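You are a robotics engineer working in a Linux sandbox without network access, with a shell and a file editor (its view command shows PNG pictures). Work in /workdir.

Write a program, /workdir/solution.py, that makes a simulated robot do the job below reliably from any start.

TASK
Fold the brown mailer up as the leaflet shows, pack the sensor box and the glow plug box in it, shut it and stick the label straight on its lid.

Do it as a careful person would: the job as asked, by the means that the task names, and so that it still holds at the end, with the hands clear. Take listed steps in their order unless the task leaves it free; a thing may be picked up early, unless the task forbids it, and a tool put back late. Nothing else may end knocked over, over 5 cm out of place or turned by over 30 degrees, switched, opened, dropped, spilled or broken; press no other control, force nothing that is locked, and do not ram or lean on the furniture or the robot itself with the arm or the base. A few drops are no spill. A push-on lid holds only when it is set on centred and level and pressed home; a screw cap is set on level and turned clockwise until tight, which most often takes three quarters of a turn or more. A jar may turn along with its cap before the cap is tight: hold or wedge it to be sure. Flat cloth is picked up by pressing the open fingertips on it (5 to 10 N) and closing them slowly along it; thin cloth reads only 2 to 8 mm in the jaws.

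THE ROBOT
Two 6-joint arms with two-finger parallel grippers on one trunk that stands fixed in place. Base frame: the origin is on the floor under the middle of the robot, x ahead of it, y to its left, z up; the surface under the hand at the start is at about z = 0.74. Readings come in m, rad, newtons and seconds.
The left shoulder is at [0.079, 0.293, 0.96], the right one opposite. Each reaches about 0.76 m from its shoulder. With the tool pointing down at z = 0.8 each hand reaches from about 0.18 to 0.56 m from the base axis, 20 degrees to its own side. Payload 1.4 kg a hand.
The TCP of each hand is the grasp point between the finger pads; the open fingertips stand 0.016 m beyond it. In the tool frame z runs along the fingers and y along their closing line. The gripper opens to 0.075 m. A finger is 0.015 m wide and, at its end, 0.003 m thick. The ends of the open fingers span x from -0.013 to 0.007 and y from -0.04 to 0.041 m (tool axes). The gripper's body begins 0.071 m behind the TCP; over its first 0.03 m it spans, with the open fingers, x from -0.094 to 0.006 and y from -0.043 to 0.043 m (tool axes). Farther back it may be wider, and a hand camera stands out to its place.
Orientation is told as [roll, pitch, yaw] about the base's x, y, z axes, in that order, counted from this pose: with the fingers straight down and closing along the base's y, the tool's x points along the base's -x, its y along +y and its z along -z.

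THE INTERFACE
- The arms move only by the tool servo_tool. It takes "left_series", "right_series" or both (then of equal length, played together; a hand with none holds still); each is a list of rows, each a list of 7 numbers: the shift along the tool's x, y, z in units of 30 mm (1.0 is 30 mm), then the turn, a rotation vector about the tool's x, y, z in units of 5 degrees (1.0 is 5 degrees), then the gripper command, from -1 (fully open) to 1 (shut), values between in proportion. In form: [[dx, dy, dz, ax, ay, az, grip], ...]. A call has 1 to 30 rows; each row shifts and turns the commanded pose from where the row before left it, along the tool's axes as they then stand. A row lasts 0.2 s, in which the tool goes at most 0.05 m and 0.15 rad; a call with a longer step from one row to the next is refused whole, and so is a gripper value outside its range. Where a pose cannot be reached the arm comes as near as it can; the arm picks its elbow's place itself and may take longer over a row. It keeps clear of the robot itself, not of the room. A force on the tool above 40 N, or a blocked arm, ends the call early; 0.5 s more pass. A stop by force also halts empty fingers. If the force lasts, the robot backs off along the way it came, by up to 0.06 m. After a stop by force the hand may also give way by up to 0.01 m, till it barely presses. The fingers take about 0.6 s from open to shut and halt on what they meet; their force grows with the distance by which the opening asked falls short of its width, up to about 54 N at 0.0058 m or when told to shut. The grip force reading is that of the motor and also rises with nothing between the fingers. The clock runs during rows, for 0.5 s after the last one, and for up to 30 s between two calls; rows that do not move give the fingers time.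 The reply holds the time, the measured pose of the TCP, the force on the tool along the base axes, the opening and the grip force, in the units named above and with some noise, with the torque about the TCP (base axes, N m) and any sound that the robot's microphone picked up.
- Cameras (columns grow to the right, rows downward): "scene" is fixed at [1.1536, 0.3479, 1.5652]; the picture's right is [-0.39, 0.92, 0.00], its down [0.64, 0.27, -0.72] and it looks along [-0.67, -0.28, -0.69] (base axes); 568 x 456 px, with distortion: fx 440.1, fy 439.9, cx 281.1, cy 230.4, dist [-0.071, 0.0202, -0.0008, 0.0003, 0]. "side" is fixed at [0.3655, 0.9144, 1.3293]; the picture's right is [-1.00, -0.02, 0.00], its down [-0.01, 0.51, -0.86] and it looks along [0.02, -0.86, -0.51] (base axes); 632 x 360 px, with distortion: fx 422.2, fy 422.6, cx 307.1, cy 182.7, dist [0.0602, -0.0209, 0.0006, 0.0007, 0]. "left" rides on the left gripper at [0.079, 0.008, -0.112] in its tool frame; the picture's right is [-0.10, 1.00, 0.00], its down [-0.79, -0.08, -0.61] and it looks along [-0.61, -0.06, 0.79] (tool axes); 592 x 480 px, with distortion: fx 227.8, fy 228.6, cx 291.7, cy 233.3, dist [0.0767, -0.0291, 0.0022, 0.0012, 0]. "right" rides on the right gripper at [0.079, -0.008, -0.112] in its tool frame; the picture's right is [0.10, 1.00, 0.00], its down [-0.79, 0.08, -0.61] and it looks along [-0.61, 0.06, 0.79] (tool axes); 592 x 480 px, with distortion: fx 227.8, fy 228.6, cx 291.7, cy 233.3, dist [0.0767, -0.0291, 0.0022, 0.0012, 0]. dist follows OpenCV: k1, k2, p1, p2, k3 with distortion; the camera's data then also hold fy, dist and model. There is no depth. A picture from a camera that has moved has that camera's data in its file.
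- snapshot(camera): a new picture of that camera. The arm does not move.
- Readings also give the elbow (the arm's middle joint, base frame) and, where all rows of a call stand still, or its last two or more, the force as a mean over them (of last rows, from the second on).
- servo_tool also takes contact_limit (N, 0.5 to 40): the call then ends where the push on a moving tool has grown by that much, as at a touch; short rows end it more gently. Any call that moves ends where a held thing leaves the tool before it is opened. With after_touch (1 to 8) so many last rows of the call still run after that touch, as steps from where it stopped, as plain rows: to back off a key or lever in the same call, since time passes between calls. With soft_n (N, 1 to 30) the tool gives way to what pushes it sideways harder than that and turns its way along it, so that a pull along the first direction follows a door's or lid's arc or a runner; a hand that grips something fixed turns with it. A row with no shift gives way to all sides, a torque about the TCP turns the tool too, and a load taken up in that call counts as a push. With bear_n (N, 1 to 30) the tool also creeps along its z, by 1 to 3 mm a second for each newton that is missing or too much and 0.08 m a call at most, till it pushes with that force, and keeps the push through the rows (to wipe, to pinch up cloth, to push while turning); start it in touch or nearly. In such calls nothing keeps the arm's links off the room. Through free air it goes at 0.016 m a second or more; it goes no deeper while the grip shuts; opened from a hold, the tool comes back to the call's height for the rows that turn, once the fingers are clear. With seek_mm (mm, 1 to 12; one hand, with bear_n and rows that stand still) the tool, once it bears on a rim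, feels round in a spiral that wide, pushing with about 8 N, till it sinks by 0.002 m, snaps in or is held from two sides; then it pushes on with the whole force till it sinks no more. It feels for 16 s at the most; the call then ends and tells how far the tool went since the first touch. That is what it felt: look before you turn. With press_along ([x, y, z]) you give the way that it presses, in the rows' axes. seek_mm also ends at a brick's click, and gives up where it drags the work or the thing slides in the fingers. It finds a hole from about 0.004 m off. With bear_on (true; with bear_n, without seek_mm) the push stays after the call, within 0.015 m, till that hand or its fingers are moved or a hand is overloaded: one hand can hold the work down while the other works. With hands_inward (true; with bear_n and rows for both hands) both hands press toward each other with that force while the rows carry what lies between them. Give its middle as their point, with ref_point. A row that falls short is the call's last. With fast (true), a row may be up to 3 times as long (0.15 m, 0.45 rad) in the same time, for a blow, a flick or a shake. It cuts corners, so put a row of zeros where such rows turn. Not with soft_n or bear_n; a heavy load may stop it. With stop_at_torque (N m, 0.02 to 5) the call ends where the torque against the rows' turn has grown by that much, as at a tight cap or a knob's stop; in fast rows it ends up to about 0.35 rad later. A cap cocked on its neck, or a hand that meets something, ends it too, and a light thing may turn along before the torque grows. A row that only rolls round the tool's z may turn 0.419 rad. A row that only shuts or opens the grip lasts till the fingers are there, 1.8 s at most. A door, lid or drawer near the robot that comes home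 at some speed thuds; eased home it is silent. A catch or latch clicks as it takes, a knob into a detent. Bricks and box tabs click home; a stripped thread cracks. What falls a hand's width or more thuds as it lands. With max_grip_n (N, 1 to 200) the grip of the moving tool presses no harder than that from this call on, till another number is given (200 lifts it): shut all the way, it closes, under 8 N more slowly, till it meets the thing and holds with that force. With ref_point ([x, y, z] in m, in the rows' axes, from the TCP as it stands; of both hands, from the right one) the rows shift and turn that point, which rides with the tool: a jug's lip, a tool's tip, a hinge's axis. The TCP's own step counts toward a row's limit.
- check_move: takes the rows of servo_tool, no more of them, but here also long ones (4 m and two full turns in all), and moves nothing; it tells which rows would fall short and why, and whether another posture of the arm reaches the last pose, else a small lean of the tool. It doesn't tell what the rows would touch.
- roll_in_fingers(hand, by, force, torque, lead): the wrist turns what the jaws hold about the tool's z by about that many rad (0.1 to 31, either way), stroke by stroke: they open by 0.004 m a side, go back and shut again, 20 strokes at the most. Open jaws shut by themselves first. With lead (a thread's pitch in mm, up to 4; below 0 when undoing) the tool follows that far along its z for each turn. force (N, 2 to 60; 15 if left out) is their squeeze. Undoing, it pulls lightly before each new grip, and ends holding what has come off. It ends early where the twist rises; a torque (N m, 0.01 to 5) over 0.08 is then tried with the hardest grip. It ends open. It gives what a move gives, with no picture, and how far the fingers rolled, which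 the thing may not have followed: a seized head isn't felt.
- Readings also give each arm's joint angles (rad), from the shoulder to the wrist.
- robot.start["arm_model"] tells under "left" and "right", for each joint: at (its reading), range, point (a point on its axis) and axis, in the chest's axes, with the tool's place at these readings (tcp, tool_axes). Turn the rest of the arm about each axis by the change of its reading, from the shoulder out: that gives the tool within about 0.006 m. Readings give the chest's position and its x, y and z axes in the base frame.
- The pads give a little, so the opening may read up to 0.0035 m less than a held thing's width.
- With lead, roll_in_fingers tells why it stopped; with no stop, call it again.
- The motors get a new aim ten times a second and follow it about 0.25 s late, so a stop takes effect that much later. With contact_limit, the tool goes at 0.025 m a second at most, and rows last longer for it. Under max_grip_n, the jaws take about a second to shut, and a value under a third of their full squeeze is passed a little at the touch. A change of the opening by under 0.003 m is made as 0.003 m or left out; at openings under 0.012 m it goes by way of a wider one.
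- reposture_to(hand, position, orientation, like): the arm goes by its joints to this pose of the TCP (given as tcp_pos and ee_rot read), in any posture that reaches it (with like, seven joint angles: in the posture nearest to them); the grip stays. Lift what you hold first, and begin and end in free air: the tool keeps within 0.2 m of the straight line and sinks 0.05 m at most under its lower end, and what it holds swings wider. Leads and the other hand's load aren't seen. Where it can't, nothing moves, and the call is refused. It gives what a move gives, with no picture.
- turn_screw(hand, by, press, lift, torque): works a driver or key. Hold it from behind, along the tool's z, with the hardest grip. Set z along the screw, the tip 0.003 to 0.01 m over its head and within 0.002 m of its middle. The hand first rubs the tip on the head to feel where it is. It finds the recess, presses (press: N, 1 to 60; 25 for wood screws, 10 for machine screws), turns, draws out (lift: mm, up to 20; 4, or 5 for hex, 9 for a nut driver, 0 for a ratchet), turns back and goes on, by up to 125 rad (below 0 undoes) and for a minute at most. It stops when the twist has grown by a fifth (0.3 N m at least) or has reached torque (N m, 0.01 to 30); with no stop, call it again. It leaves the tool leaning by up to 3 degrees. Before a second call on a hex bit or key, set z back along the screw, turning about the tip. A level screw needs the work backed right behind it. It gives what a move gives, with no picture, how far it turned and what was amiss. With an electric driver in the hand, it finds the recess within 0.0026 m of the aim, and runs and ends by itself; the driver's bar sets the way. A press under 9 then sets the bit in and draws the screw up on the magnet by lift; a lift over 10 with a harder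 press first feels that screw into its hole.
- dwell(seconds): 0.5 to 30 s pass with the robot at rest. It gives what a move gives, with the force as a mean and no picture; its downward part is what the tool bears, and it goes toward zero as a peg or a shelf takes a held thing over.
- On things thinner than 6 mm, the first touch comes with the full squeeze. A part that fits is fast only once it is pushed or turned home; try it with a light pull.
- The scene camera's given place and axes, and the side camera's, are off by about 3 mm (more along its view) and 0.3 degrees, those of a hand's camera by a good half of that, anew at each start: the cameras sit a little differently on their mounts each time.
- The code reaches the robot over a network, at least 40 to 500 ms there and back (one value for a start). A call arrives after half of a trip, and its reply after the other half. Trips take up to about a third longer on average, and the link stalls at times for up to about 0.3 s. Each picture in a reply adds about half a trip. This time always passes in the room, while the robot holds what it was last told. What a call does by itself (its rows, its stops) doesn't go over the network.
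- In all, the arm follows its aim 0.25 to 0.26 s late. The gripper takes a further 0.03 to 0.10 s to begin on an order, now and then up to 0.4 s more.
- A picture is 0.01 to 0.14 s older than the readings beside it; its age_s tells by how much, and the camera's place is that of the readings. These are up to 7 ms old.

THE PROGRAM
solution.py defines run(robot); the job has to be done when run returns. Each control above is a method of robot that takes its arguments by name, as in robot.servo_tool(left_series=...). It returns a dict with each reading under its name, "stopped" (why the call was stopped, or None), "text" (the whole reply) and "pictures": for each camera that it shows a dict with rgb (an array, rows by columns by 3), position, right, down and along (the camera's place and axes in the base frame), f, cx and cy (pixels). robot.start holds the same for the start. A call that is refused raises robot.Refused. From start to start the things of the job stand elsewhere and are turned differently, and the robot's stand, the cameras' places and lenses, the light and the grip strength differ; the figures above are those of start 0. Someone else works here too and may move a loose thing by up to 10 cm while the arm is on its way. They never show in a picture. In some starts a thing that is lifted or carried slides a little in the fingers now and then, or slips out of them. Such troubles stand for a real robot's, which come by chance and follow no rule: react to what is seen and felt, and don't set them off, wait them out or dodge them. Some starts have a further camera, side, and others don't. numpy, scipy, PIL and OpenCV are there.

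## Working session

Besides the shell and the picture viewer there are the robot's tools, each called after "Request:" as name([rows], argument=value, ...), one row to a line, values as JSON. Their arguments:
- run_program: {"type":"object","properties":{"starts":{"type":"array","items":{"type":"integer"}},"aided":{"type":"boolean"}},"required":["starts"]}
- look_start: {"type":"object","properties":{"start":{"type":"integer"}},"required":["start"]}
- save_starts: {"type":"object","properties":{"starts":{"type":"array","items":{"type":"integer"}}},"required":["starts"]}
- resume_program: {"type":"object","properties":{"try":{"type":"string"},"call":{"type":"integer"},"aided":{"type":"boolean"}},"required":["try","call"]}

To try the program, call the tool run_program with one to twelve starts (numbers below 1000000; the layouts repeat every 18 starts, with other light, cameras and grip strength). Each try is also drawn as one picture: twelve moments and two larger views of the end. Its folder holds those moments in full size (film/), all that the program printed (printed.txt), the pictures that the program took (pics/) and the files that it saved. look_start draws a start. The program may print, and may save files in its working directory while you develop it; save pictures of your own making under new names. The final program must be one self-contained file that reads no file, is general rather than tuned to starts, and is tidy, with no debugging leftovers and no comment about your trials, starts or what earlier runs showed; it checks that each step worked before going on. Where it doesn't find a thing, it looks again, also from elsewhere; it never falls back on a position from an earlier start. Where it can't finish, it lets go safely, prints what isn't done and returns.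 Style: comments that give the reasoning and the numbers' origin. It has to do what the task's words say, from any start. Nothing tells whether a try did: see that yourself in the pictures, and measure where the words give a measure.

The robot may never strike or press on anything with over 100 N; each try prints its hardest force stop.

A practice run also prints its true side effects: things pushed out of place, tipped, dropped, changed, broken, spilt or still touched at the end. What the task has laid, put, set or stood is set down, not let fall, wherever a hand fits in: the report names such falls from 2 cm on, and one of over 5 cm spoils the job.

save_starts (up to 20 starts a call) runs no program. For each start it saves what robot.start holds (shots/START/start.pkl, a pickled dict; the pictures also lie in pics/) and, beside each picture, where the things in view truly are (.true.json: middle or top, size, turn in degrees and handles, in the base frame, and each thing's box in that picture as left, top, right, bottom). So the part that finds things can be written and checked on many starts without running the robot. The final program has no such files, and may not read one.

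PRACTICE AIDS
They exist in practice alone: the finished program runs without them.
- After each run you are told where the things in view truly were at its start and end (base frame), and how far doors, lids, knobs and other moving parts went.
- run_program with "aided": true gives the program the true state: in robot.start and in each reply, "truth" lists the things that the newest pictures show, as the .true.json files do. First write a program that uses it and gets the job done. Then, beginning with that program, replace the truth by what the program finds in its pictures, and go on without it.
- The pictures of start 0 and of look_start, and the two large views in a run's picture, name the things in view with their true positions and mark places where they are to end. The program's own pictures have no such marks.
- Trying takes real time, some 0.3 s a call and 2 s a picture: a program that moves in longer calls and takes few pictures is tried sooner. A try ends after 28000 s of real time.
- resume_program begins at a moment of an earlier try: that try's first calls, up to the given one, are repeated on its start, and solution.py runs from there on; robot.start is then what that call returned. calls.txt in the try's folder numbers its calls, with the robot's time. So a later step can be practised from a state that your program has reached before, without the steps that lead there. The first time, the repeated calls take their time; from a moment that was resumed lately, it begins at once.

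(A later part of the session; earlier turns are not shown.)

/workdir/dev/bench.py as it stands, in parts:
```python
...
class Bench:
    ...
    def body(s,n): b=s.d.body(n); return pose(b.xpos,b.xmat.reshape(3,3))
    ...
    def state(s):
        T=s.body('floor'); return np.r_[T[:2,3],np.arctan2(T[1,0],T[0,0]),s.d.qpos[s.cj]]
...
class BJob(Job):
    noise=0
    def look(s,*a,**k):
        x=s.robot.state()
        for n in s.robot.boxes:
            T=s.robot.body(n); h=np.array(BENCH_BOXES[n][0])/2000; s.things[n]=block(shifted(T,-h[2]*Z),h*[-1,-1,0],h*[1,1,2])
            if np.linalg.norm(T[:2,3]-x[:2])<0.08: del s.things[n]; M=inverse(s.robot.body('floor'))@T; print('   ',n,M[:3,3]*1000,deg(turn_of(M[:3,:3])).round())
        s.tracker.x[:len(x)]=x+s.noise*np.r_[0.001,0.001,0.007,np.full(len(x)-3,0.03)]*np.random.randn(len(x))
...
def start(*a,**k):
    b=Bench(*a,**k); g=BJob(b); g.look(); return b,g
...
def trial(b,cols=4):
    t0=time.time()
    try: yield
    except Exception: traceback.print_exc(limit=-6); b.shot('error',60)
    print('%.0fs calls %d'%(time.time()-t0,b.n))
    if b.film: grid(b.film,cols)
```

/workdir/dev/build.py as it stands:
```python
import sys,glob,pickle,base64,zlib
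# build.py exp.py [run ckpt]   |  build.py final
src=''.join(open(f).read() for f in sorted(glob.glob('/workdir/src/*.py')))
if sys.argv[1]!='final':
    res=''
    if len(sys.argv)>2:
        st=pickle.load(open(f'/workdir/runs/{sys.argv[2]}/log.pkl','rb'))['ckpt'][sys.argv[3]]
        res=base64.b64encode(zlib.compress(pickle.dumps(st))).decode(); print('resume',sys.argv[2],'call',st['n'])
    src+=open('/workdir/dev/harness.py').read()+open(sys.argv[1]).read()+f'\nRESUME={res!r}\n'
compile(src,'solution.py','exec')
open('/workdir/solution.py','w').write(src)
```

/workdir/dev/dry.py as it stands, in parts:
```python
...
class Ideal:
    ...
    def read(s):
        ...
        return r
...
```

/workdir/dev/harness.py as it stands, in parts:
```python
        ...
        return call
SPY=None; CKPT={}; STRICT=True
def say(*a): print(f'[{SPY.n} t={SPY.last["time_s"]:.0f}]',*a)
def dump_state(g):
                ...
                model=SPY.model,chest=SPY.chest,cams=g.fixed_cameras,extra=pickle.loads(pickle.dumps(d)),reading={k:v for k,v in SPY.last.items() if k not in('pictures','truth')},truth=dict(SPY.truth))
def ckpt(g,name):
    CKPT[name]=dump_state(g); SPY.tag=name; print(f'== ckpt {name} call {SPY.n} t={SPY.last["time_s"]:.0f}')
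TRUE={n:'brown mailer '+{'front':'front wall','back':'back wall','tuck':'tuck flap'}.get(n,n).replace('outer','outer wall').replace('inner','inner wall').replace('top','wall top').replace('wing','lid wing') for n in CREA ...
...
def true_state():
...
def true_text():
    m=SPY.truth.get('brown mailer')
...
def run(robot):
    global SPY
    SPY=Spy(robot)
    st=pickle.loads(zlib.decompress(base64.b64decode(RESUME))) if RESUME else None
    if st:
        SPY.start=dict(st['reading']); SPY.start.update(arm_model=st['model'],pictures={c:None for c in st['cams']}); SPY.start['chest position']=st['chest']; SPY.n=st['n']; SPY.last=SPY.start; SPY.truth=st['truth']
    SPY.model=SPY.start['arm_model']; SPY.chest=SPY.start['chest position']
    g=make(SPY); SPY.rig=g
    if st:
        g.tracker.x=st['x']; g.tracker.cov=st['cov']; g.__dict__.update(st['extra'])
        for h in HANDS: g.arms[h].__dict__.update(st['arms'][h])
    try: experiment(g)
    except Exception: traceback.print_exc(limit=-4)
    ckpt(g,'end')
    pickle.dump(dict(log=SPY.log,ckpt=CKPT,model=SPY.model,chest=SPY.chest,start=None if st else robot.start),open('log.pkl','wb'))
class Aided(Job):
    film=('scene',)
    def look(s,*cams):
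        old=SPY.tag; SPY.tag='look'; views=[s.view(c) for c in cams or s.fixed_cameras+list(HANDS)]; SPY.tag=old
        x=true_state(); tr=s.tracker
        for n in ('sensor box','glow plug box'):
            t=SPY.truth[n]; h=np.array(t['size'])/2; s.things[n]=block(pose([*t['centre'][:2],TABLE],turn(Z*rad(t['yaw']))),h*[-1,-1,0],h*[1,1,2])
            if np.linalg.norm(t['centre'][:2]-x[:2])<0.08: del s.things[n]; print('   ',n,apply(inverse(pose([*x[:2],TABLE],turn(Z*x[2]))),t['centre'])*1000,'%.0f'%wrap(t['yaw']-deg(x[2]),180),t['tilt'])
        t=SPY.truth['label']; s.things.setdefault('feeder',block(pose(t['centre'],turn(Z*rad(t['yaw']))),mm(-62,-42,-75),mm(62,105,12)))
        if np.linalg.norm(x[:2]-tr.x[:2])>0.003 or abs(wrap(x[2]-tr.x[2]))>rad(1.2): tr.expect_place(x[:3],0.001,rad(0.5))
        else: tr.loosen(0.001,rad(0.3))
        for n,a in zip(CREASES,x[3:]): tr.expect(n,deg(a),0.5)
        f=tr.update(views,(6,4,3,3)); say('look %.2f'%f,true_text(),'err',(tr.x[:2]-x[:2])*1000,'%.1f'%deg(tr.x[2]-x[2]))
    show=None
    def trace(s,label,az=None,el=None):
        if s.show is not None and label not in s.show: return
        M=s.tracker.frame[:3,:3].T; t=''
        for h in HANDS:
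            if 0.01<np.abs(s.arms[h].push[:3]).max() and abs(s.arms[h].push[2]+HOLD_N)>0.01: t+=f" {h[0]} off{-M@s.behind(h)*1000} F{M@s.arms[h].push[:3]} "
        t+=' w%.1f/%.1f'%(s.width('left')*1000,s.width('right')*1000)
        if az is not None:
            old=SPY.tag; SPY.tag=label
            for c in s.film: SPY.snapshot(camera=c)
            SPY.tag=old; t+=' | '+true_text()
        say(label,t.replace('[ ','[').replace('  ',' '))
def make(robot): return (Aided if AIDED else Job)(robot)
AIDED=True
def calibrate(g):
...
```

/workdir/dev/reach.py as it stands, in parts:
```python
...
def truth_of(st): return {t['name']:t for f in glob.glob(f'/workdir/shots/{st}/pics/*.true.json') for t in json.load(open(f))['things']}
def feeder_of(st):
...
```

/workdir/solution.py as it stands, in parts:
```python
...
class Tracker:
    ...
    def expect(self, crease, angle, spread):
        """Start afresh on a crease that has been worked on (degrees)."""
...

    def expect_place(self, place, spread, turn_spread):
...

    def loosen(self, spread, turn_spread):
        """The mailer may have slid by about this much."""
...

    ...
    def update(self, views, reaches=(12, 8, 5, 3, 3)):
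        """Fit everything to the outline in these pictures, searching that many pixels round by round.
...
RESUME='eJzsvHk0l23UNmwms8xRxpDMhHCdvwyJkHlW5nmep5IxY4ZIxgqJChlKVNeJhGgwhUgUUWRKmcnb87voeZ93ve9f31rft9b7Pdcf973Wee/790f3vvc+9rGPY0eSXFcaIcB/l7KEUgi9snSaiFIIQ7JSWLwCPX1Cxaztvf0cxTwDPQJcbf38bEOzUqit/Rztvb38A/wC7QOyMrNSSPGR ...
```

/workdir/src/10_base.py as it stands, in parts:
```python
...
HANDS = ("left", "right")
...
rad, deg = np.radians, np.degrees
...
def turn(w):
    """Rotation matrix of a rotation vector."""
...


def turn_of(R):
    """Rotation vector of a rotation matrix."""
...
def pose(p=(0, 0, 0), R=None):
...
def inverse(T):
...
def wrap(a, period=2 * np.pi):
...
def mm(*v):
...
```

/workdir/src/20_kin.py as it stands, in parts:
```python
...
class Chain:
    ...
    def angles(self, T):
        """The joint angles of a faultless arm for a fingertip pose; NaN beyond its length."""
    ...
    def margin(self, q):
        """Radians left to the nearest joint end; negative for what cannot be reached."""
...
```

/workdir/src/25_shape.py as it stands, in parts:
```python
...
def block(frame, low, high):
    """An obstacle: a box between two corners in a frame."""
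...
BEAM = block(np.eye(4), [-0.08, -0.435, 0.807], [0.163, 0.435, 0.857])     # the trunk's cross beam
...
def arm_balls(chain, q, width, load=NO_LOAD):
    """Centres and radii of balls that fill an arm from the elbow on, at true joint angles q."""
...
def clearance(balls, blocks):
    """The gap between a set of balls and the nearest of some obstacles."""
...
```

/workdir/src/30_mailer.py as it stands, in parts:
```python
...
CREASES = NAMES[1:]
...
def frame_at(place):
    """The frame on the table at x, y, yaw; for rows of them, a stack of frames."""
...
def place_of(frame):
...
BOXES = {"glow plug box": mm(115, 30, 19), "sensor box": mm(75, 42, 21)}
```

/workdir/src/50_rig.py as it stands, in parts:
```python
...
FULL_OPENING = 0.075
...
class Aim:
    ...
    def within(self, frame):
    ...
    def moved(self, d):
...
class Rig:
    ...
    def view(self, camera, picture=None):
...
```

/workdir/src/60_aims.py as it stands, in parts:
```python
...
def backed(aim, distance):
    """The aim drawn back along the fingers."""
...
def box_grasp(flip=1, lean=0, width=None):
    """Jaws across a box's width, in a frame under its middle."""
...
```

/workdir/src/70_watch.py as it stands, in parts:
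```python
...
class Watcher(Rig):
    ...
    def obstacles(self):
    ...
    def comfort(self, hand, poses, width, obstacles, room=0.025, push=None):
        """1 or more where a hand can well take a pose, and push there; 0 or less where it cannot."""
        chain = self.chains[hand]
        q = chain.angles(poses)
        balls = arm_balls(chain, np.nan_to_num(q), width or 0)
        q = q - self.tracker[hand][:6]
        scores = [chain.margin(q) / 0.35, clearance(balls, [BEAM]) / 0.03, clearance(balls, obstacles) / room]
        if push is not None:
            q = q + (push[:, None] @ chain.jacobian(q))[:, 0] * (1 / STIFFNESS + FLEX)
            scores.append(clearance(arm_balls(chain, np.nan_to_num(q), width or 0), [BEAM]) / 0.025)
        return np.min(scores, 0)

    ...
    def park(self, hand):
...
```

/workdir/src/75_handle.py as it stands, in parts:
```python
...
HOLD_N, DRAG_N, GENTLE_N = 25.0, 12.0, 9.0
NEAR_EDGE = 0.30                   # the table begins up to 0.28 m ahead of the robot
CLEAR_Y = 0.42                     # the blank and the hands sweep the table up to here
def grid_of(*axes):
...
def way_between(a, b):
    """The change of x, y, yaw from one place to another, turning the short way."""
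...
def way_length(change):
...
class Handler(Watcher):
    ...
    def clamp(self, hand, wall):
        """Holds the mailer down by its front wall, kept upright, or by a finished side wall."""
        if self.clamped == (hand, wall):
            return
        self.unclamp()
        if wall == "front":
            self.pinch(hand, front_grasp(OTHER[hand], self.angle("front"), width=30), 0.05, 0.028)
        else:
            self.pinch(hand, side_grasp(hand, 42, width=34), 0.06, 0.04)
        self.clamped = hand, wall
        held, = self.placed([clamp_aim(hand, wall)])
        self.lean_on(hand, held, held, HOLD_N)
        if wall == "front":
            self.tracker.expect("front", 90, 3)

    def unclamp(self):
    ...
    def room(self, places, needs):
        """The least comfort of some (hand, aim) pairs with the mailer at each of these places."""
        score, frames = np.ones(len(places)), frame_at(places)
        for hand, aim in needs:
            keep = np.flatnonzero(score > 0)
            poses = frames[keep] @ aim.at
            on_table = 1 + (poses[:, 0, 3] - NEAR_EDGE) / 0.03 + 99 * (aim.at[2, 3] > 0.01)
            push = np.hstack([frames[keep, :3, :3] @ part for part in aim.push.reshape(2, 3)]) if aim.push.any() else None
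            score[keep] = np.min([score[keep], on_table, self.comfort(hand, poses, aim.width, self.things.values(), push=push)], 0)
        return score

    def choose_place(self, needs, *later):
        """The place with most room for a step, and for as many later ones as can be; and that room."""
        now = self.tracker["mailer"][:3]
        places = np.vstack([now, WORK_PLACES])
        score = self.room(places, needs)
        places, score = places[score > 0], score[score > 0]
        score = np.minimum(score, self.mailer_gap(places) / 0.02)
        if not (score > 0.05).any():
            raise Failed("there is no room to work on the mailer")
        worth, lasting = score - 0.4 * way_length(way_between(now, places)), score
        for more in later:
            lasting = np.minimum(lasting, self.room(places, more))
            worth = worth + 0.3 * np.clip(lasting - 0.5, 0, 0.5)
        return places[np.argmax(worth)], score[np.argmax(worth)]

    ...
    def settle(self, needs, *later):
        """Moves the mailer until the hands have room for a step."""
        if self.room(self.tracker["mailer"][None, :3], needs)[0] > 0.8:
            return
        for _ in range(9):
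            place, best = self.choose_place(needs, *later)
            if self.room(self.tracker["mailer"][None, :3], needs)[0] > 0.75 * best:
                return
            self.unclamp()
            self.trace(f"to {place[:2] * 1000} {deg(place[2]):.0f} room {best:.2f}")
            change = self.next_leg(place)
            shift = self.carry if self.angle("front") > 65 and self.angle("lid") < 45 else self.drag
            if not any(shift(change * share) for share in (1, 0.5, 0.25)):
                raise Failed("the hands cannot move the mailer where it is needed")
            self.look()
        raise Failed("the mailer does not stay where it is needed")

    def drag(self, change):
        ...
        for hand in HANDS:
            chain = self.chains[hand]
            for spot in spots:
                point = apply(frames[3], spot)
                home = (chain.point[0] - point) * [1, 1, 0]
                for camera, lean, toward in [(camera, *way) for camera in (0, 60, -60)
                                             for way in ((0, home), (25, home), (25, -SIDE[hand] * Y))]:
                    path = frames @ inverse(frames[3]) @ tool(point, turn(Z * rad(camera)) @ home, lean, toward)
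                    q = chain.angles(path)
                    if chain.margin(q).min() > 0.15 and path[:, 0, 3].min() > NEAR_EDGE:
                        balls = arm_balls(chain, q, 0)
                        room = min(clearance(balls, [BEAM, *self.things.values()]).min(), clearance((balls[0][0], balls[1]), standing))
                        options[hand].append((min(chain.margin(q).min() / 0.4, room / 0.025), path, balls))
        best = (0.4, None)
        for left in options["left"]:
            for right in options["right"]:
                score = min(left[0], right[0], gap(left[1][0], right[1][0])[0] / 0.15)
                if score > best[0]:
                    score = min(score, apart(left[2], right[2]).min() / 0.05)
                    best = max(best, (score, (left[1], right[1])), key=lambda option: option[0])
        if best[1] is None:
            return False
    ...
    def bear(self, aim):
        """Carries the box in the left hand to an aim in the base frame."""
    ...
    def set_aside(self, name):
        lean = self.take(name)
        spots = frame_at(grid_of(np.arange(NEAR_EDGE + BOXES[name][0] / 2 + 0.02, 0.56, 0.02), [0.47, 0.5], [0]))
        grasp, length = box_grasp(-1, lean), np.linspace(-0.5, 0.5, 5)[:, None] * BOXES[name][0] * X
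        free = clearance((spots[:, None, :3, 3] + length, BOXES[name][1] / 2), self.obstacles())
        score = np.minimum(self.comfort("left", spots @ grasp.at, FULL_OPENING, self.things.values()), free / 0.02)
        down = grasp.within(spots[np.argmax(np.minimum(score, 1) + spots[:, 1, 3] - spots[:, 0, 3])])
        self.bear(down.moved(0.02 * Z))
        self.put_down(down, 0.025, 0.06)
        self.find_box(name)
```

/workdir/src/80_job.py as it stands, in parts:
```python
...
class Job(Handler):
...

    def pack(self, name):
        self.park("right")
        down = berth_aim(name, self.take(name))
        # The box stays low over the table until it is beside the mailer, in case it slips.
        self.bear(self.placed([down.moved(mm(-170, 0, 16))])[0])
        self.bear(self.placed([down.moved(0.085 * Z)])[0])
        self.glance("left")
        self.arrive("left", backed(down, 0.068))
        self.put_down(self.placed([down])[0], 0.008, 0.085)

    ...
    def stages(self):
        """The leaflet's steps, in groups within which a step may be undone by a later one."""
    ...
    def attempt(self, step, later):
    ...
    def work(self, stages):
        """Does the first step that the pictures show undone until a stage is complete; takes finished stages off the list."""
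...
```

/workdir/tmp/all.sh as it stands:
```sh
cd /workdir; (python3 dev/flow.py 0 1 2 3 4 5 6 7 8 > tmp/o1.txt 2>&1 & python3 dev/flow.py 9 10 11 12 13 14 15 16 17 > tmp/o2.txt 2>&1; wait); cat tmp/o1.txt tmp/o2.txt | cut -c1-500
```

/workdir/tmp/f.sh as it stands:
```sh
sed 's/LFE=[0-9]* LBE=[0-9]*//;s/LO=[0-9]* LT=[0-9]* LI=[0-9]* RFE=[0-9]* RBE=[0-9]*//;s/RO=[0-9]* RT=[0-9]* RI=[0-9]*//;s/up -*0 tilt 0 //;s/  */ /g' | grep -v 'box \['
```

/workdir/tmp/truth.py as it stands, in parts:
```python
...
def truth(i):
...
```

```bash
cd /workdir && python3 - <<'E'
p='src/70_watch.py'; s=open(p).read()
s=s.replace('''        scores = [chain.margin(q) / 0.35, clearance''','''        # At 35 degrees the elbow has 5 mm of reach left, at 60 degrees 30 mm.
        scores = [chain.margin(q) / 0.35, (np.nan_to_num(deg(q[:, 2])) - 35) / 25,
                  clearance''')
open(p,'w').write(s)
p='src/75_handle.py'; s=open(p).read()
a=s.index("        spots = frame_at(grid_of(np.arange(NEAR_EDGE"); b=s.index("        self.bear(down.moved(0.02")
s=s[:a]+'''        spots = frame_at(grid_of(np.arange(0.32, 0.56, 0.015), np.arange(0.45, 0.53, 0.015), rad(np.arange(-180, 180, 30))))
        axis = np.linspace(-0.5, 0.5, 5)[:, None] * (BOXES[name][0] - 0.02) * spots[:, None, :3, 0] + spots[:, None, :3, 3]
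        half, grasp = BOXES[name][1] / 2, box_grasp(1, lean)
        score = np.min([self.comfort("left", spots @ aim.at, FULL_OPENING, self.things.values(), 0.012) for aim in (grasp, backed(grasp, 0.06))]
                       + [clearance((axis, half), self.obstacles()) / 0.025, (axis[..., 0].min(1) - NEAR_EDGE) / 0.02,
                          (axis[..., 1].min(1) - half - CLEAR_Y) / 0.025], 0)
        down = grasp.within(spots[np.argmax(np.minimum(score, 1) - spots[:, 0, 3])])
'''+s[b:]
s=s.replace('''                    q = chain.angles(path)
                    if chain.margin(q).min() > 0.15 and path[:, 0, 3].min() > NEAR_EDGE:
                        balls = arm_balls(chain, q, 0)
                        room = min(clearance(balls, [BEAM, *self.things.values()]).min(), clearance((balls[0][0], balls[1]), standing))
                        options[hand].append((min(chain.margin(q).min() / 0.4, room / 0.025), path, balls))
''','''                    score = self.comfort(hand, path, 0, self.things.values(), push=np.tile([0, 0, -DRAG_N, 0, 0, 0], (7, 1))).min()
                    if score > 0.4 and path[:, 0, 3].min() > NEAR_EDGE - 0.06 * (spot[2] < 0.01):
                        balls = arm_balls(chain, chain.angles(path), 0)
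                        options[hand].append((min(score, clearance((balls[0][0], balls[1]), standing) / 0.025), path, balls))
''')
open(p,'w').write(s)
E
sh tmp/all.sh
```

```text
0 492 calls 841s cpu 26  taken -1 30 |lffe 425 20 -25 |lffe 425 20 -25 |lrife 475 -40 -75 |flbe 475 -40 -75 |frbe 425 -20 -100 |bt 400 120 -85 r0.98 |sl 375 100 -95 (0, 1)
lifting the right inner flap's edge: the arm would touch the robot
1 120 calls 237s cpu 11  taken -1 10 |lffe 412 40 -30 |lrife 500 20 -70 FAIL lifting the right inner flap's edge: Failed('the arm would touch the robot') attempt:297 stroke:32 move:191 move_both:194 play:169 check_room:160
lifting the right inner flap's edge: the arm would touch the robot
2 110 calls 224s cpu 8  taken 1 10 |lffe 387 -20 -30 FAIL lifting the right inner flap's edge: Failed('the arm would touch the robot') attempt:297 stroke:32 move:191 move_both:194 play:169 check_room:160
lifting the right inner flap's edge: the arm would touch the robot
3 106 calls 225s cpu 11  |lffe 387 80 -30 |rfw 487 100 -65 r0.95 FAIL lifting the right inner flap's edge: Failed('the arm would touch the robot') attempt:297 stroke:32 move:191 move_both:194 play:169 check_room:160
lifting the right inner flap's edge: the arm would touch the robot
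4 126 calls 266s cpu 17  |lffe 412 40 -30 |rbw 387 20 -35 |rfw 487 100 -65 r0.95 |rfw 487 100 -65 r0.95 FAIL lifting the right inner flap's edge: Failed('the arm would touch the robot') attempt:297 stroke:32 move:191 move_both:194 play:169 check_room:160
lifting the right inner flap's edge: the arm would touch the robot
5 100 calls 212s cpu 8  |lffe 387 0 -35 FAIL lifting the right inner flap's edge: Failed('the arm would touch the robot') attempt:297 stroke:32 move:191 move_both:194 play:169 check_room:160
lifting the right inner flap's edge: the arm would touch the robot
6 145 calls 285s cpu 18  draw draw |lffe 387 40 -30 |lffe 387 40 -30 |rbw 387 40 -30 |rbw 387 40 -30 |lrife 487 80 -70 FAIL lifting the right inner flap's edge: Failed('the arm would touch the robot') attempt:297 stroke:32 move:191 move_both:194 play:169 check_room:160
lifting the right inner flap's edge: the arm would touch the robot
7 145 calls 290s cpu 21  |lffe 425 60 0 |lffe 425 60 0 |ltfe 375 60 -35 |rbw 375 60 -35 r0.77 |rbw 375 60 -35 r0.77 |rfw 375 100 -30 |lrife 350 120 -45 FAIL lifting the right inner flap's edge: Failed('the arm would touch the robot') attempt:297 stroke:32 move:191 move_both:194 play:169 check_room:160
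lifting the right inner flap's edge: the arm would touch the robot
8 115 calls 238s cpu 11  |lffe 375 -20 -25 |lffe 375 -20 -25 FAIL lifting the right inner flap's edge: Failed('the arm would touch the robot') attempt:297 stroke:32 move:191 move_both:194 play:169 check_room:160
lifting the right inner flap's edge: the arm would touch the robot
9 131 calls 271s cpu 18  |lffe 362 40 -15 |lffe 362 40 -15 |lffe 362 40 -15 |lrife 487 60 -70 FAIL lifting the right inner flap's edge: Failed('the arm would touch the robot') attempt:297 stroke:32 move:191 move_both:194 play:169 check_room:160
lifting the right inner flap's edge: the arm would touch the robot
10 115 calls 240s cpu 12  |lffe 387 0 -35 |lffe 387 0 -35 FAIL lifting the right inner flap's edge: Failed('the arm would touch the robot') attempt:297 stroke:32 move:191 move_both:194 play:169 check_room:160
11 466 calls 819s cpu 27  |lffe 437 40 -25 GAP-1 |lffe 437 40 -25 GAP-4 |lffe 437 40 -25 GAP-4 |lrife 500 0 -70 GAP7 |frbe 437 160 -100 |flw 362 80 -90 |slo 362 60 -75 (-30, 1)
12 470 calls 828s cpu 23  taken -1 30 |lffe 450 60 -20 |lffe 450 60 -20 |lrife 487 80 -70 |frbe 437 120 -100 |flw 362 80 -90 |slo 375 60 -55 (0, -1)
lifting the right inner flap's edge: the arm would touch the robot
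13 115 calls 237s cpu 11  taken -1 30 |lffe 387 0 -35 |lffe 387 0 -35 FAIL lifting the right inner flap's edge: Failed('the arm would touch the robot') attempt:297 stroke:32 move:191 move_both:194 play:169 check_room:160
lifting the right inner flap's edge: the arm would touch the robot
14 140 calls 297s cpu 20  |lffe 400 40 -5 |lffe 400 40 -5 |rbw 400 40 -5 |rbw 400 40 -5 |rbw 400 40 -5 |rbw 400 40 -5 |rfw 437 140 -55 FAIL lifting the right inner flap's edge: Failed('the arm would touch the robot') attempt:297 stroke:32 move:191 move_both:194 play:169 check_room:160
lifting the right inner flap's edge: the arm would touch the robot
15 115 calls 238s cpu 11  taken 1 20 |lffe 387 20 -35 |lffe 387 20 -35 FAIL lifting the right inner flap's edge: Failed('the arm would touch the robot') attempt:297 stroke:32 move:191 move_both:194 play:169 check_room:160
lifting the right inner flap's edge: the arm would touch the robot
16 110 calls 224s cpu 5  taken -1 20 |ltfe 387 0 -35 FAIL lifting the right inner flap's edge: Failed('the arm would touch the robot') attempt:297 stroke:32 move:191 move_both:194 play:169 check_room:160
lifting the right inner flap's edge: the arm would touch the robot
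17 110 calls 226s cpu 8  |lffe 387 0 -35 FAIL lifting the right inner flap's edge: Failed('the arm would touch the robot') attempt:297 stroke:32 move:191 move_both:194 play:169 check_room:160
```

```bash
cd /workdir && python3 - <<'E'
p='src/75_handle.py'; s=open(p).read()
s=s.replace("score, frames = np.ones(len(places)), frame_at(places)","score, frames = np.full(len(places), 1.3), frame_at(places)")
s=s.replace('''        worth, lasting = score - 0.4 * way_length(way_between(now, places)), score
        for more in later:
            lasting = np.minimum(lasting, self.room(places, more))
            worth = worth + 0.3 * np.clip(lasting - 0.5, 0, 0.5)
''','''        worth, lasting = np.interp(score, [-9, 0.8, 1.3], [-9, 0.8, 1]) - 0.4 * way_length(way_between(now, places)), score
        for more in later:
            lasting = np.minimum(lasting, self.room(places, more))
            worth = worth + np.interp(lasting, [0.5, 0.8, 1.3], [0, 0.15, 0.2])
''')
s=s.replace("needs)[0] > 0.8:","needs)[0] > 0.6:").replace("needs)[0] > 0.75 * best:","needs)[0] > 0.6 * min(1, best) and way_length(way_between(now, place)) < 0.03:")
s=s.replace('''            place, best = self.choose_place(needs, *later)
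''','''            (place, best), now = self.choose_place(needs, *later), self.tracker["mailer"][:3]
''').replace('''            if self.room(self.tracker["mailer"][None, :3], needs)[0] > 0.6 * min''','''            if self.room(now[None], needs)[0] > 0.6 * min''')
open(p,'w').write(s)
p='src/80_job.py'; s=open(p).read()
s=s.replace('''            self.unclamp()
        step.act()''','''            self.unclamp()
            for hand in set(HANDS) - {hand for hand, _ in step.needs} if step.needs else ():
                self.park(hand)
        step.act()''').replace('''    def pack(self, name):
        self.park("right")
''','''    def pack(self, name):
''')
open(p,'w').write(s)
E
sh tmp/all.sh
```

```text
0 475 calls 827s cpu 24  taken -1 30 |lffe 387 0 -30 r1.30 |lffe 387 0 -30 r1.30 |llife 475 -20 -75 r1.30 |frbe 437 20 -105 r1.30 |bt 400 120 -85 r0.98 |sl 375 80 -100 r1.30 (0, 1)
1 462 calls 806s cpu 15  taken -1 10 |ltfe 387 20 -30 r1.30 |llife 487 40 -70 r1.30 |frbe 425 120 -100 r1.20 |flw 362 -20 -80 r1.28 (-15, 1)
2 467 calls 815s cpu 21  taken 1 10 |lffe 387 0 -30 r1.30 |llife 475 -20 -75 r1.30 |frbe 462 60 -105 r1.30 |flw 387 -60 -85 r1.30 |slo 400 -40 -65 r1.30 (30, -1)
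3 465 calls 811s cpu 19  |lffe 412 60 -25 r1.30 |rfw 487 100 -65 r0.95 |frfe 500 120 -110 r1.30 |rrw 450 200 -80 r0.69 taken 1 30 |bt 362 140 -80 r0.94 |sl 350 80 -90 r1.30 (-15, 1)
4 487 calls 855s cpu 22  |lffe 375 40 -10 r1.30 |rbw 375 40 -10 r1.25 |lrife 500 20 -70 r1.30 |flbe 475 20 -70 r1.30 |frbe 425 140 -100 r1.16 |flw 362 -20 -80 r1.27 (30, -1)
5 453 calls 796s cpu 18  |lffe 387 0 -30 r1.30 |llife 475 -20 -75 r1.30 |frbe 425 100 -100 r1.24 |flw 362 -20 -80 r1.27 (-30, 1)
6 484 calls 849s cpu 26  draw draw |lffe 387 40 -30 r1.30 |lffe 387 40 -30 r1.30 |rbw 387 20 -30 r1.30 |rfw 487 100 -65 r0.95 |frfe 462 160 -105 r0.75 |bt 387 180 -90 r1.21 |flw 362 -20 -80 r1.28 |slo 387 -20 -65 r1.30 (30, -1)
7 533 calls 936s cpu 33  |lffe 412 60 0 r1.22 |lffe 412 60 0 r1.22 |lffe 412 60 0 r1.22 |rbw 375 60 -35 r0.77 |lrife 350 140 -45 r1.30 |llife 412 160 -95 r1.30 |flbe 462 100 -65 r1.13 |flbe 462 100 -65 r1.13 |frfe 500 200 -110 r1.30 |rrw 412 160 -105 r0.66 |bt 350 180 -95 r0.87 |flw 350 -20 -85 r1.17 (0, 1)
8 481 calls 847s cpu 27  |lffe 375 -20 -25 r1.08 |lffe 375 -20 -25 r1.08 |llife 475 -20 -75 r1.30 |llife 475 -20 -75 r1.30 |frbe 462 60 -105 r1.30 |flw 400 -80 -90 r1.27 |slo 412 -20 -60 r1.30 (0, -1)
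9 471 calls 832s cpu 27  |lffe 387 20 -25 r1.30 |lffe 387 20 -25 r1.30 |lffe 387 20 -25 r1.30 |lrife 487 60 -70 r1.30 |frfe 500 100 -110 r1.30 taken -1 10 |flw 400 -80 -90 r1.27 |slo 362 -60 -80 r1.30 (0, 1)
10 481 calls 849s cpu 27  |lffe 387 0 -30 r1.30 |lffe 387 0 -30 r1.30 |llife 475 -20 -75 r1.30 |frbe 437 20 -105 r1.30 |bt 400 120 -85 r0.98 |sl 375 80 -100 r1.30 |slo 375 60 -50 r1.30 (0, -1)
11 462 calls 811s cpu 23  |lffe 425 40 -25 r1.30 GAP-1 |lffe 425 40 -25 r1.30 GAP-4 |lffe 425 40 -25 r1.30 GAP-4 |lrife 500 20 -70 r1.30 |frbe 425 160 -100 r1.12 |flw 362 -20 -80 r1.28 (-30, 1)
12 473 calls 830s cpu 22  taken -1 30 |lffe 437 60 -20 r1.30 |lffe 437 60 -20 r1.30 |lrife 487 80 -70 r1.26 |frbe 425 120 -100 r1.19 |flw 362 -20 -80 r1.28 |slo 387 -20 -65 r1.30 (0, -1)
13 466 calls 812s cpu 22  taken -1 30 |lffe 387 0 -30 r1.30 |lffe 387 0 -30 r1.30 |llife 500 20 -70 r1.30 |frbe 462 60 -105 r1.30 |flw 387 -60 -85 r1.30 (-30, 1)
14 500 calls 890s cpu 34  |lffe 400 40 -5 r1.22 |lffe 400 40 -5 r1.22 |rbw 400 40 -5 r1.08 |rfw 437 120 -50 r1.30 no |rfw 437 120 -50 r1.30 |llife 487 60 -70 r1.27 |frfe 500 160 -110 r1.30 |rrw 412 200 -105 r0.62 |pgpb 350 200 -85 r1.29 |flw 362 -20 -80 r1.23 (0, 1)
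15 471 calls 830s cpu 23  taken 1 20 |lffe 387 20 -35 r1.18 |lffe 387 20 -35 r1.18 |llife 487 60 -70 r1.27 |frbe 425 160 -100 r1.12 |flw 362 -20 -80 r1.28 |slo 387 -20 -65 r1.30 (30, -1)
16 462 calls 801s cpu 16  taken -1 20 |ltfe 387 0 -30 r1.30 |llife 475 -20 -75 r1.30 |frbe 462 80 -105 r1.29 |flw 387 -60 -85 r1.30 (-30, 1)
17 467 calls 818s cpu 20  |lffe 387 0 -30 r1.30 |llife 475 -20 -75 r1.30 |frbe 462 80 -105 r1.29 |flw 387 -60 -85 r1.30 |slo 400 -40 -65 r1.30 (30, -1)
```

```bash
cd /workdir && python3 - <<'E'
p='dev/bench.py'; s=open(p).read()
s=s.replace("del s.things[n]; M=inverse(s.robot.body('floor'))@T; print('   ',n,M[:3,3]*1000,deg(turn_of(M[:3,:3])).round())","del s.things[n]; s.packed[n]=place_of(inverse(s.robot.body('floor'))@T)")
s=s.replace('''    def look(s,*a,**k):
        x=s.robot.state()
        for n in s.robot.boxes:''','''    def glance(s,h): s.look()
    def find_box(s,n): s.look()
    def find_label(s): s.labelled=True
    def look(s,*a,**k):
        x=s.robot.state()
        for n in s.robot.boxes if not len(s.arms['left'].load) else ():''')
s=s.replace("if s.show is not None and label not in s.show: return","if s.show is not None and not label.startswith(s.show): return")
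open(p,'w').write(s)
p='dev/harness.py'; s=open(p).read()
a=s.index("class Aided"); b=s.index("    show=None")
s=s[:a]+'''class Aided(Job):
    film=('scene',)
    def glance(s,h): s.look(h,quiet=True)
    def find_box(s,n): s.look('left',*s.fixed_cameras[:1],quiet=True)
    def find_label(s): del s.things['feeder']; s.look('right',quiet=True)
    def look(s,*cams,quiet=False):
        old=SPY.tag; SPY.tag='glance' if quiet else 'look'; views=[s.view(c) for c in cams or s.fixed_cameras+list(HANDS)]; SPY.tag=old
        x=true_state(); tr=s.tracker; F=inverse(frame_at(x[:3])); note=''
        for n in BOXES if not len(s.arms['left'].load) else ():
            t=SPY.truth[n]; h=np.array(t['size'])/2; T=frame_at([*t['centre'][:2],rad(t['yaw'])]); s.things[n]=block(T,h*[-1,-1,0],h*[1,1,2])
            if np.linalg.norm(t['centre'][:2]-x[:2])<0.08:
                del s.things[n]; p=place_of(F@T)
                if n not in s.packed or np.abs(p-s.packed[n])[:2].max()>0.003: note+=f" {n[:4]}({p[0]*1000:.0f},{p[1]*1000:.0f},{wrap(deg(p[2]),180):.0f}) tilt {t['tilt']}"
                s.packed[n]=p
        t=SPY.truth['label']; T=pose(t['centre'],turn(Z*rad(t['yaw']))); s.things.setdefault('feeder',block(T,mm(-62,-42,-75),mm(62,105,12)))
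        if np.linalg.norm(t['centre'][:2]-x[:2])<0.06 and not quiet: s.labelled=True; note+=f" label {(F@T)[:3,3]*1000} {deg(place_of(F@T)[2]):.0f} {t['foot_top_z']}"
        t=SPY.truth.get('mailer leaflet')
        if t: s.things['easel']=block(frame_at([*t['centre'][:2],rad(t['yaw']+90)])@pose([-0.0965,0,0],turn(Y*rad(27))),[0,-.21,0],[.01,.21,.3])
        if np.linalg.norm(x[:2]-tr.x[:2])>0.003 or abs(wrap(x[2]-tr.x[2]))>rad(1.2): tr.expect_place(x[:3],0.001,rad(0.5))
        else: tr.loosen(0.001,rad(0.3))
        for n,a in zip(CREASES,x[3:]): tr.expect(n,deg(a),0.5)
        f=tr.update(views,(6,4,3,3))
        if not quiet: say('look %.2f'%f,true_text(),note)
'''+s[b:]
s=s.replace("if s.show is not None and label not in s.show: return","if label.startswith(('==','to ')): return print(' ',label)\n        if s.show is not None and not label.startswith(s.show): return")
s=s.replace("SPY=None; CKPT={}; STRICT=True","SPY=None; CKPT={}; STRICT=False")
s=s.replace('''def ckpt(g,name):
    CKPT[name]=dump_state(g); SPY.tag=name; print(''','''def ckpt(g,name,quiet=False):
    CKPT[name]=dump_state(g)
    if not quiet: print(''')
s=s.replace('''def make(robot)''','''    def attempt(s,step,later): ckpt(s,str(SPY.n),True); super().attempt(step,later)
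def make(robot)''')
s=s.replace('''def say(*a): print(f'[{SPY.n} t={SPY.last["time_s"]:.0f}]',*a)''','''import builtins
OUT=open('full.txt','w')
def print(*a): builtins.print(*a,file=OUT,flush=True)
def shout(*a): print(*a); builtins.print(*a)
def say(*a): print(f'[{SPY.n} t={SPY.last["time_s"]:.0f}]',*a)''').replace("traceback.print_exc(limit=-4)","shout(traceback.format_exc(limit=-3))")
open(p,'w').write(s)
E
cat > dev/x10.py <<'E'
def experiment(g):
    if not RESUME: calibrate(g)
    g.look(); stages=g.stages()
    while RESUME and all(s.done() for s in stages[0]): del stages[0]
    g.work(stages)
    for h in HANDS: g.park(h)
    g.look(); shout('finished',SPY.n,SPY.last['time_s'])
E
cat > tmp/b3.py <<'E'
import sys; sys.path.insert(0,'/workdir/dev')
from reach import *
st=int(sys.argv[1]); T=truth_of(st); P=lambda t:[*t['centre'][:2],rad(t['yaw'])]
b,g=start((*T['brown mailer']['centre'][:2],T['brown mailer']['yaw']),{},{n:P(T[n]) for n in BOXES}); g.things['feeder']=feeder_of(st); g.show=('==','to ')
with trial(b): g.work(g.stages())
E
(timeout 560 python3 -u tmp/b3.py 0 > tmp/o1.txt 2>&1 & timeout 560 python3 -u tmp/b3.py 6 > tmp/o2.txt 2>&1; wait); cat tmp/o1.txt | sh tmp/f.sh | cut -c1-170; cat tmp/o2.txt | cut -d'(' -f1 | cut -c1-60 | sed 's/ t=.*//;s/the //' | tr '\n' ' '
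```

```text
== moving the glow plug box out of the way t=0 (543,-49,40) | 
== moving the sensor box out of the way t=20 (543,-49,40) | 
== lifting the front flap's edge t=39 (543,-49,40) | 
to [412.5 40. ] -25 room 1.30 t=39 (543,-49,40) | 
to [412.5 40. ] -25 room 1.30 t=52 (486,-6,10) | 
== lifting the tuck flap's edge t=83 (416,40,-24) front=19 | 
== raising the back wall t=98 (415,38,-23) front=19 tuck=20 | 
== raising the front wall t=178 (424,34,-25) front=18 back=90 lid=-14 tuck=20 | | hits front/righttip:0 right4/tuck:3 righttip/right_wing:2 lid/righttip:1
== lifting the right inner flap's edge t=242 (427,37,-24) front=88 back=89 lid=-15 tuck=20 | | hits lid/lefttip:1
to [500. 20.] -70 room 1.30 t=242 (427,37,-24) front=88 back=89 lid=-15 tuck=20 | 
== lifting the left inner flap's edge t=280 (497,19,-70) front=86 back=89 lid=-14 tuck=19 RI=18 | | hits righttip/right_front_ear:1
== folding the left front ear t=296 (498,15,-70) front=86 back=89 lid=-14 tuck=19 LI=18 RI=18 | 
== folding the left back ear t=335 (496,12,-70) front=90 back=89 lid=-15 tuck=19 LFE=79 LI=18 RI=18 | front/Ra:36 front/Rb:35 
== rolling the left wall t=363 (497,10,-70) front=90 back=89 lid=-14 tuck=19 LI=18 RI=18 | front/Ra:35 front/Rb:35 
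== folding the right front ear t=397 (498,11,-70) front=89 back=89 lid=-14 tuck=19 LO=90 LT=90 LI=90 RI=18 | front/Ra:36 front/Rb:36 | hits left_outer/lefttip:9
== folding the right back ear t=436 (498,11,-71) front=85 back=90 lid=-15 tuck=19 LO=90 LT=91 LI=90 RFE=82 RI=18 | L_outer/La:54 L_inner/Lb:54 
to [450. 40.] -105 room 1.30 t=440 (498,10,-71) front=86 back=90 lid=-15 tuck=19 LO=90 LT=90 LI=90 RFE=81 RI=18 | 
== rolling the right wall t=501 (449,42,-105) front=85 back=89 lid=-14 tuck=19 RI=18 | L_outer/La:54 L_inner/Lb:54 
== packing the glow plug box t=535 (449,42,-106) front=86 back=88 lid=-14 tuck=19 | L_outer/La:54 L_inner/Lb:54 | hits righttip/right_top:5
== making room for the second box t=569 (450,42,-106) front=87 back=89 lid=-14 tuck=19 | 
== packing the sensor box t=579 (451,41,-105) front=87 back=88 lid=-15 tuck=19 | 
== bending the tuck t=611 (451,41,-105) front=87 back=89 lid=-14 tuck=19 | 
== folding the right wing t=639 (453,41,-105) front=89 back=91 lid=-13 tuck=50 | front/La:37 front/Lb:36 
== folding the left wing t=665 (456,44,-105) front=89 back=88 lid=-15 tuck=50 RW=88 | front/La:37 front/Lb:36 
to [387.5 -60. ] -85 room 1.30 t=669 (454,43,-105) front=89 back=89 lid=-14 tuck=50 RW=88 | 
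== shutting the lid t=729 (389,-64,-85) front=90 back=88 lid=-15 tuck=50 LW=87 RW=87 | front/Ra:36 front/Rb:36 
== sticking the label on t=801 (392,-62,-82) front=83 back=91 lid=92 tuck=87 LW=88 RW=88 | 
168s calls 533
== moving glow plug box out of the way == moving sensor box out of the way == lifting front flap's edge to [387.5  60. ] -30 room 1.30 to [387.5  60. ] -30 room 1.30 == lifting tuck flap's edge == raising back wall == raising front wall to [487.5 100. ] -65 room 0.95 == raising front wall == lifting right inner flap's edge == lifting left inner flap's edge == folding left front ear to [500.   0.] -70 room 0.98 == folding left back ear == rolling left wall == folding right front ear to [500. 120.] -110 room 1.30 to [500. 120.] -110 room 1.30 == folding right back ear == rolling right wall to [425. 160.] -100 room 0.91 == packing glow plug box == making room for second box == packing sensor box == bending tuck == folding right wing == folding left wing to [362.5 -20. ] -80 room 1.27 == shutting lid == sticking label on 186s calls 604 
```

```bash
cd /workdir && python3 dev/build.py dev/x10.py
```

```text
(no output)
```

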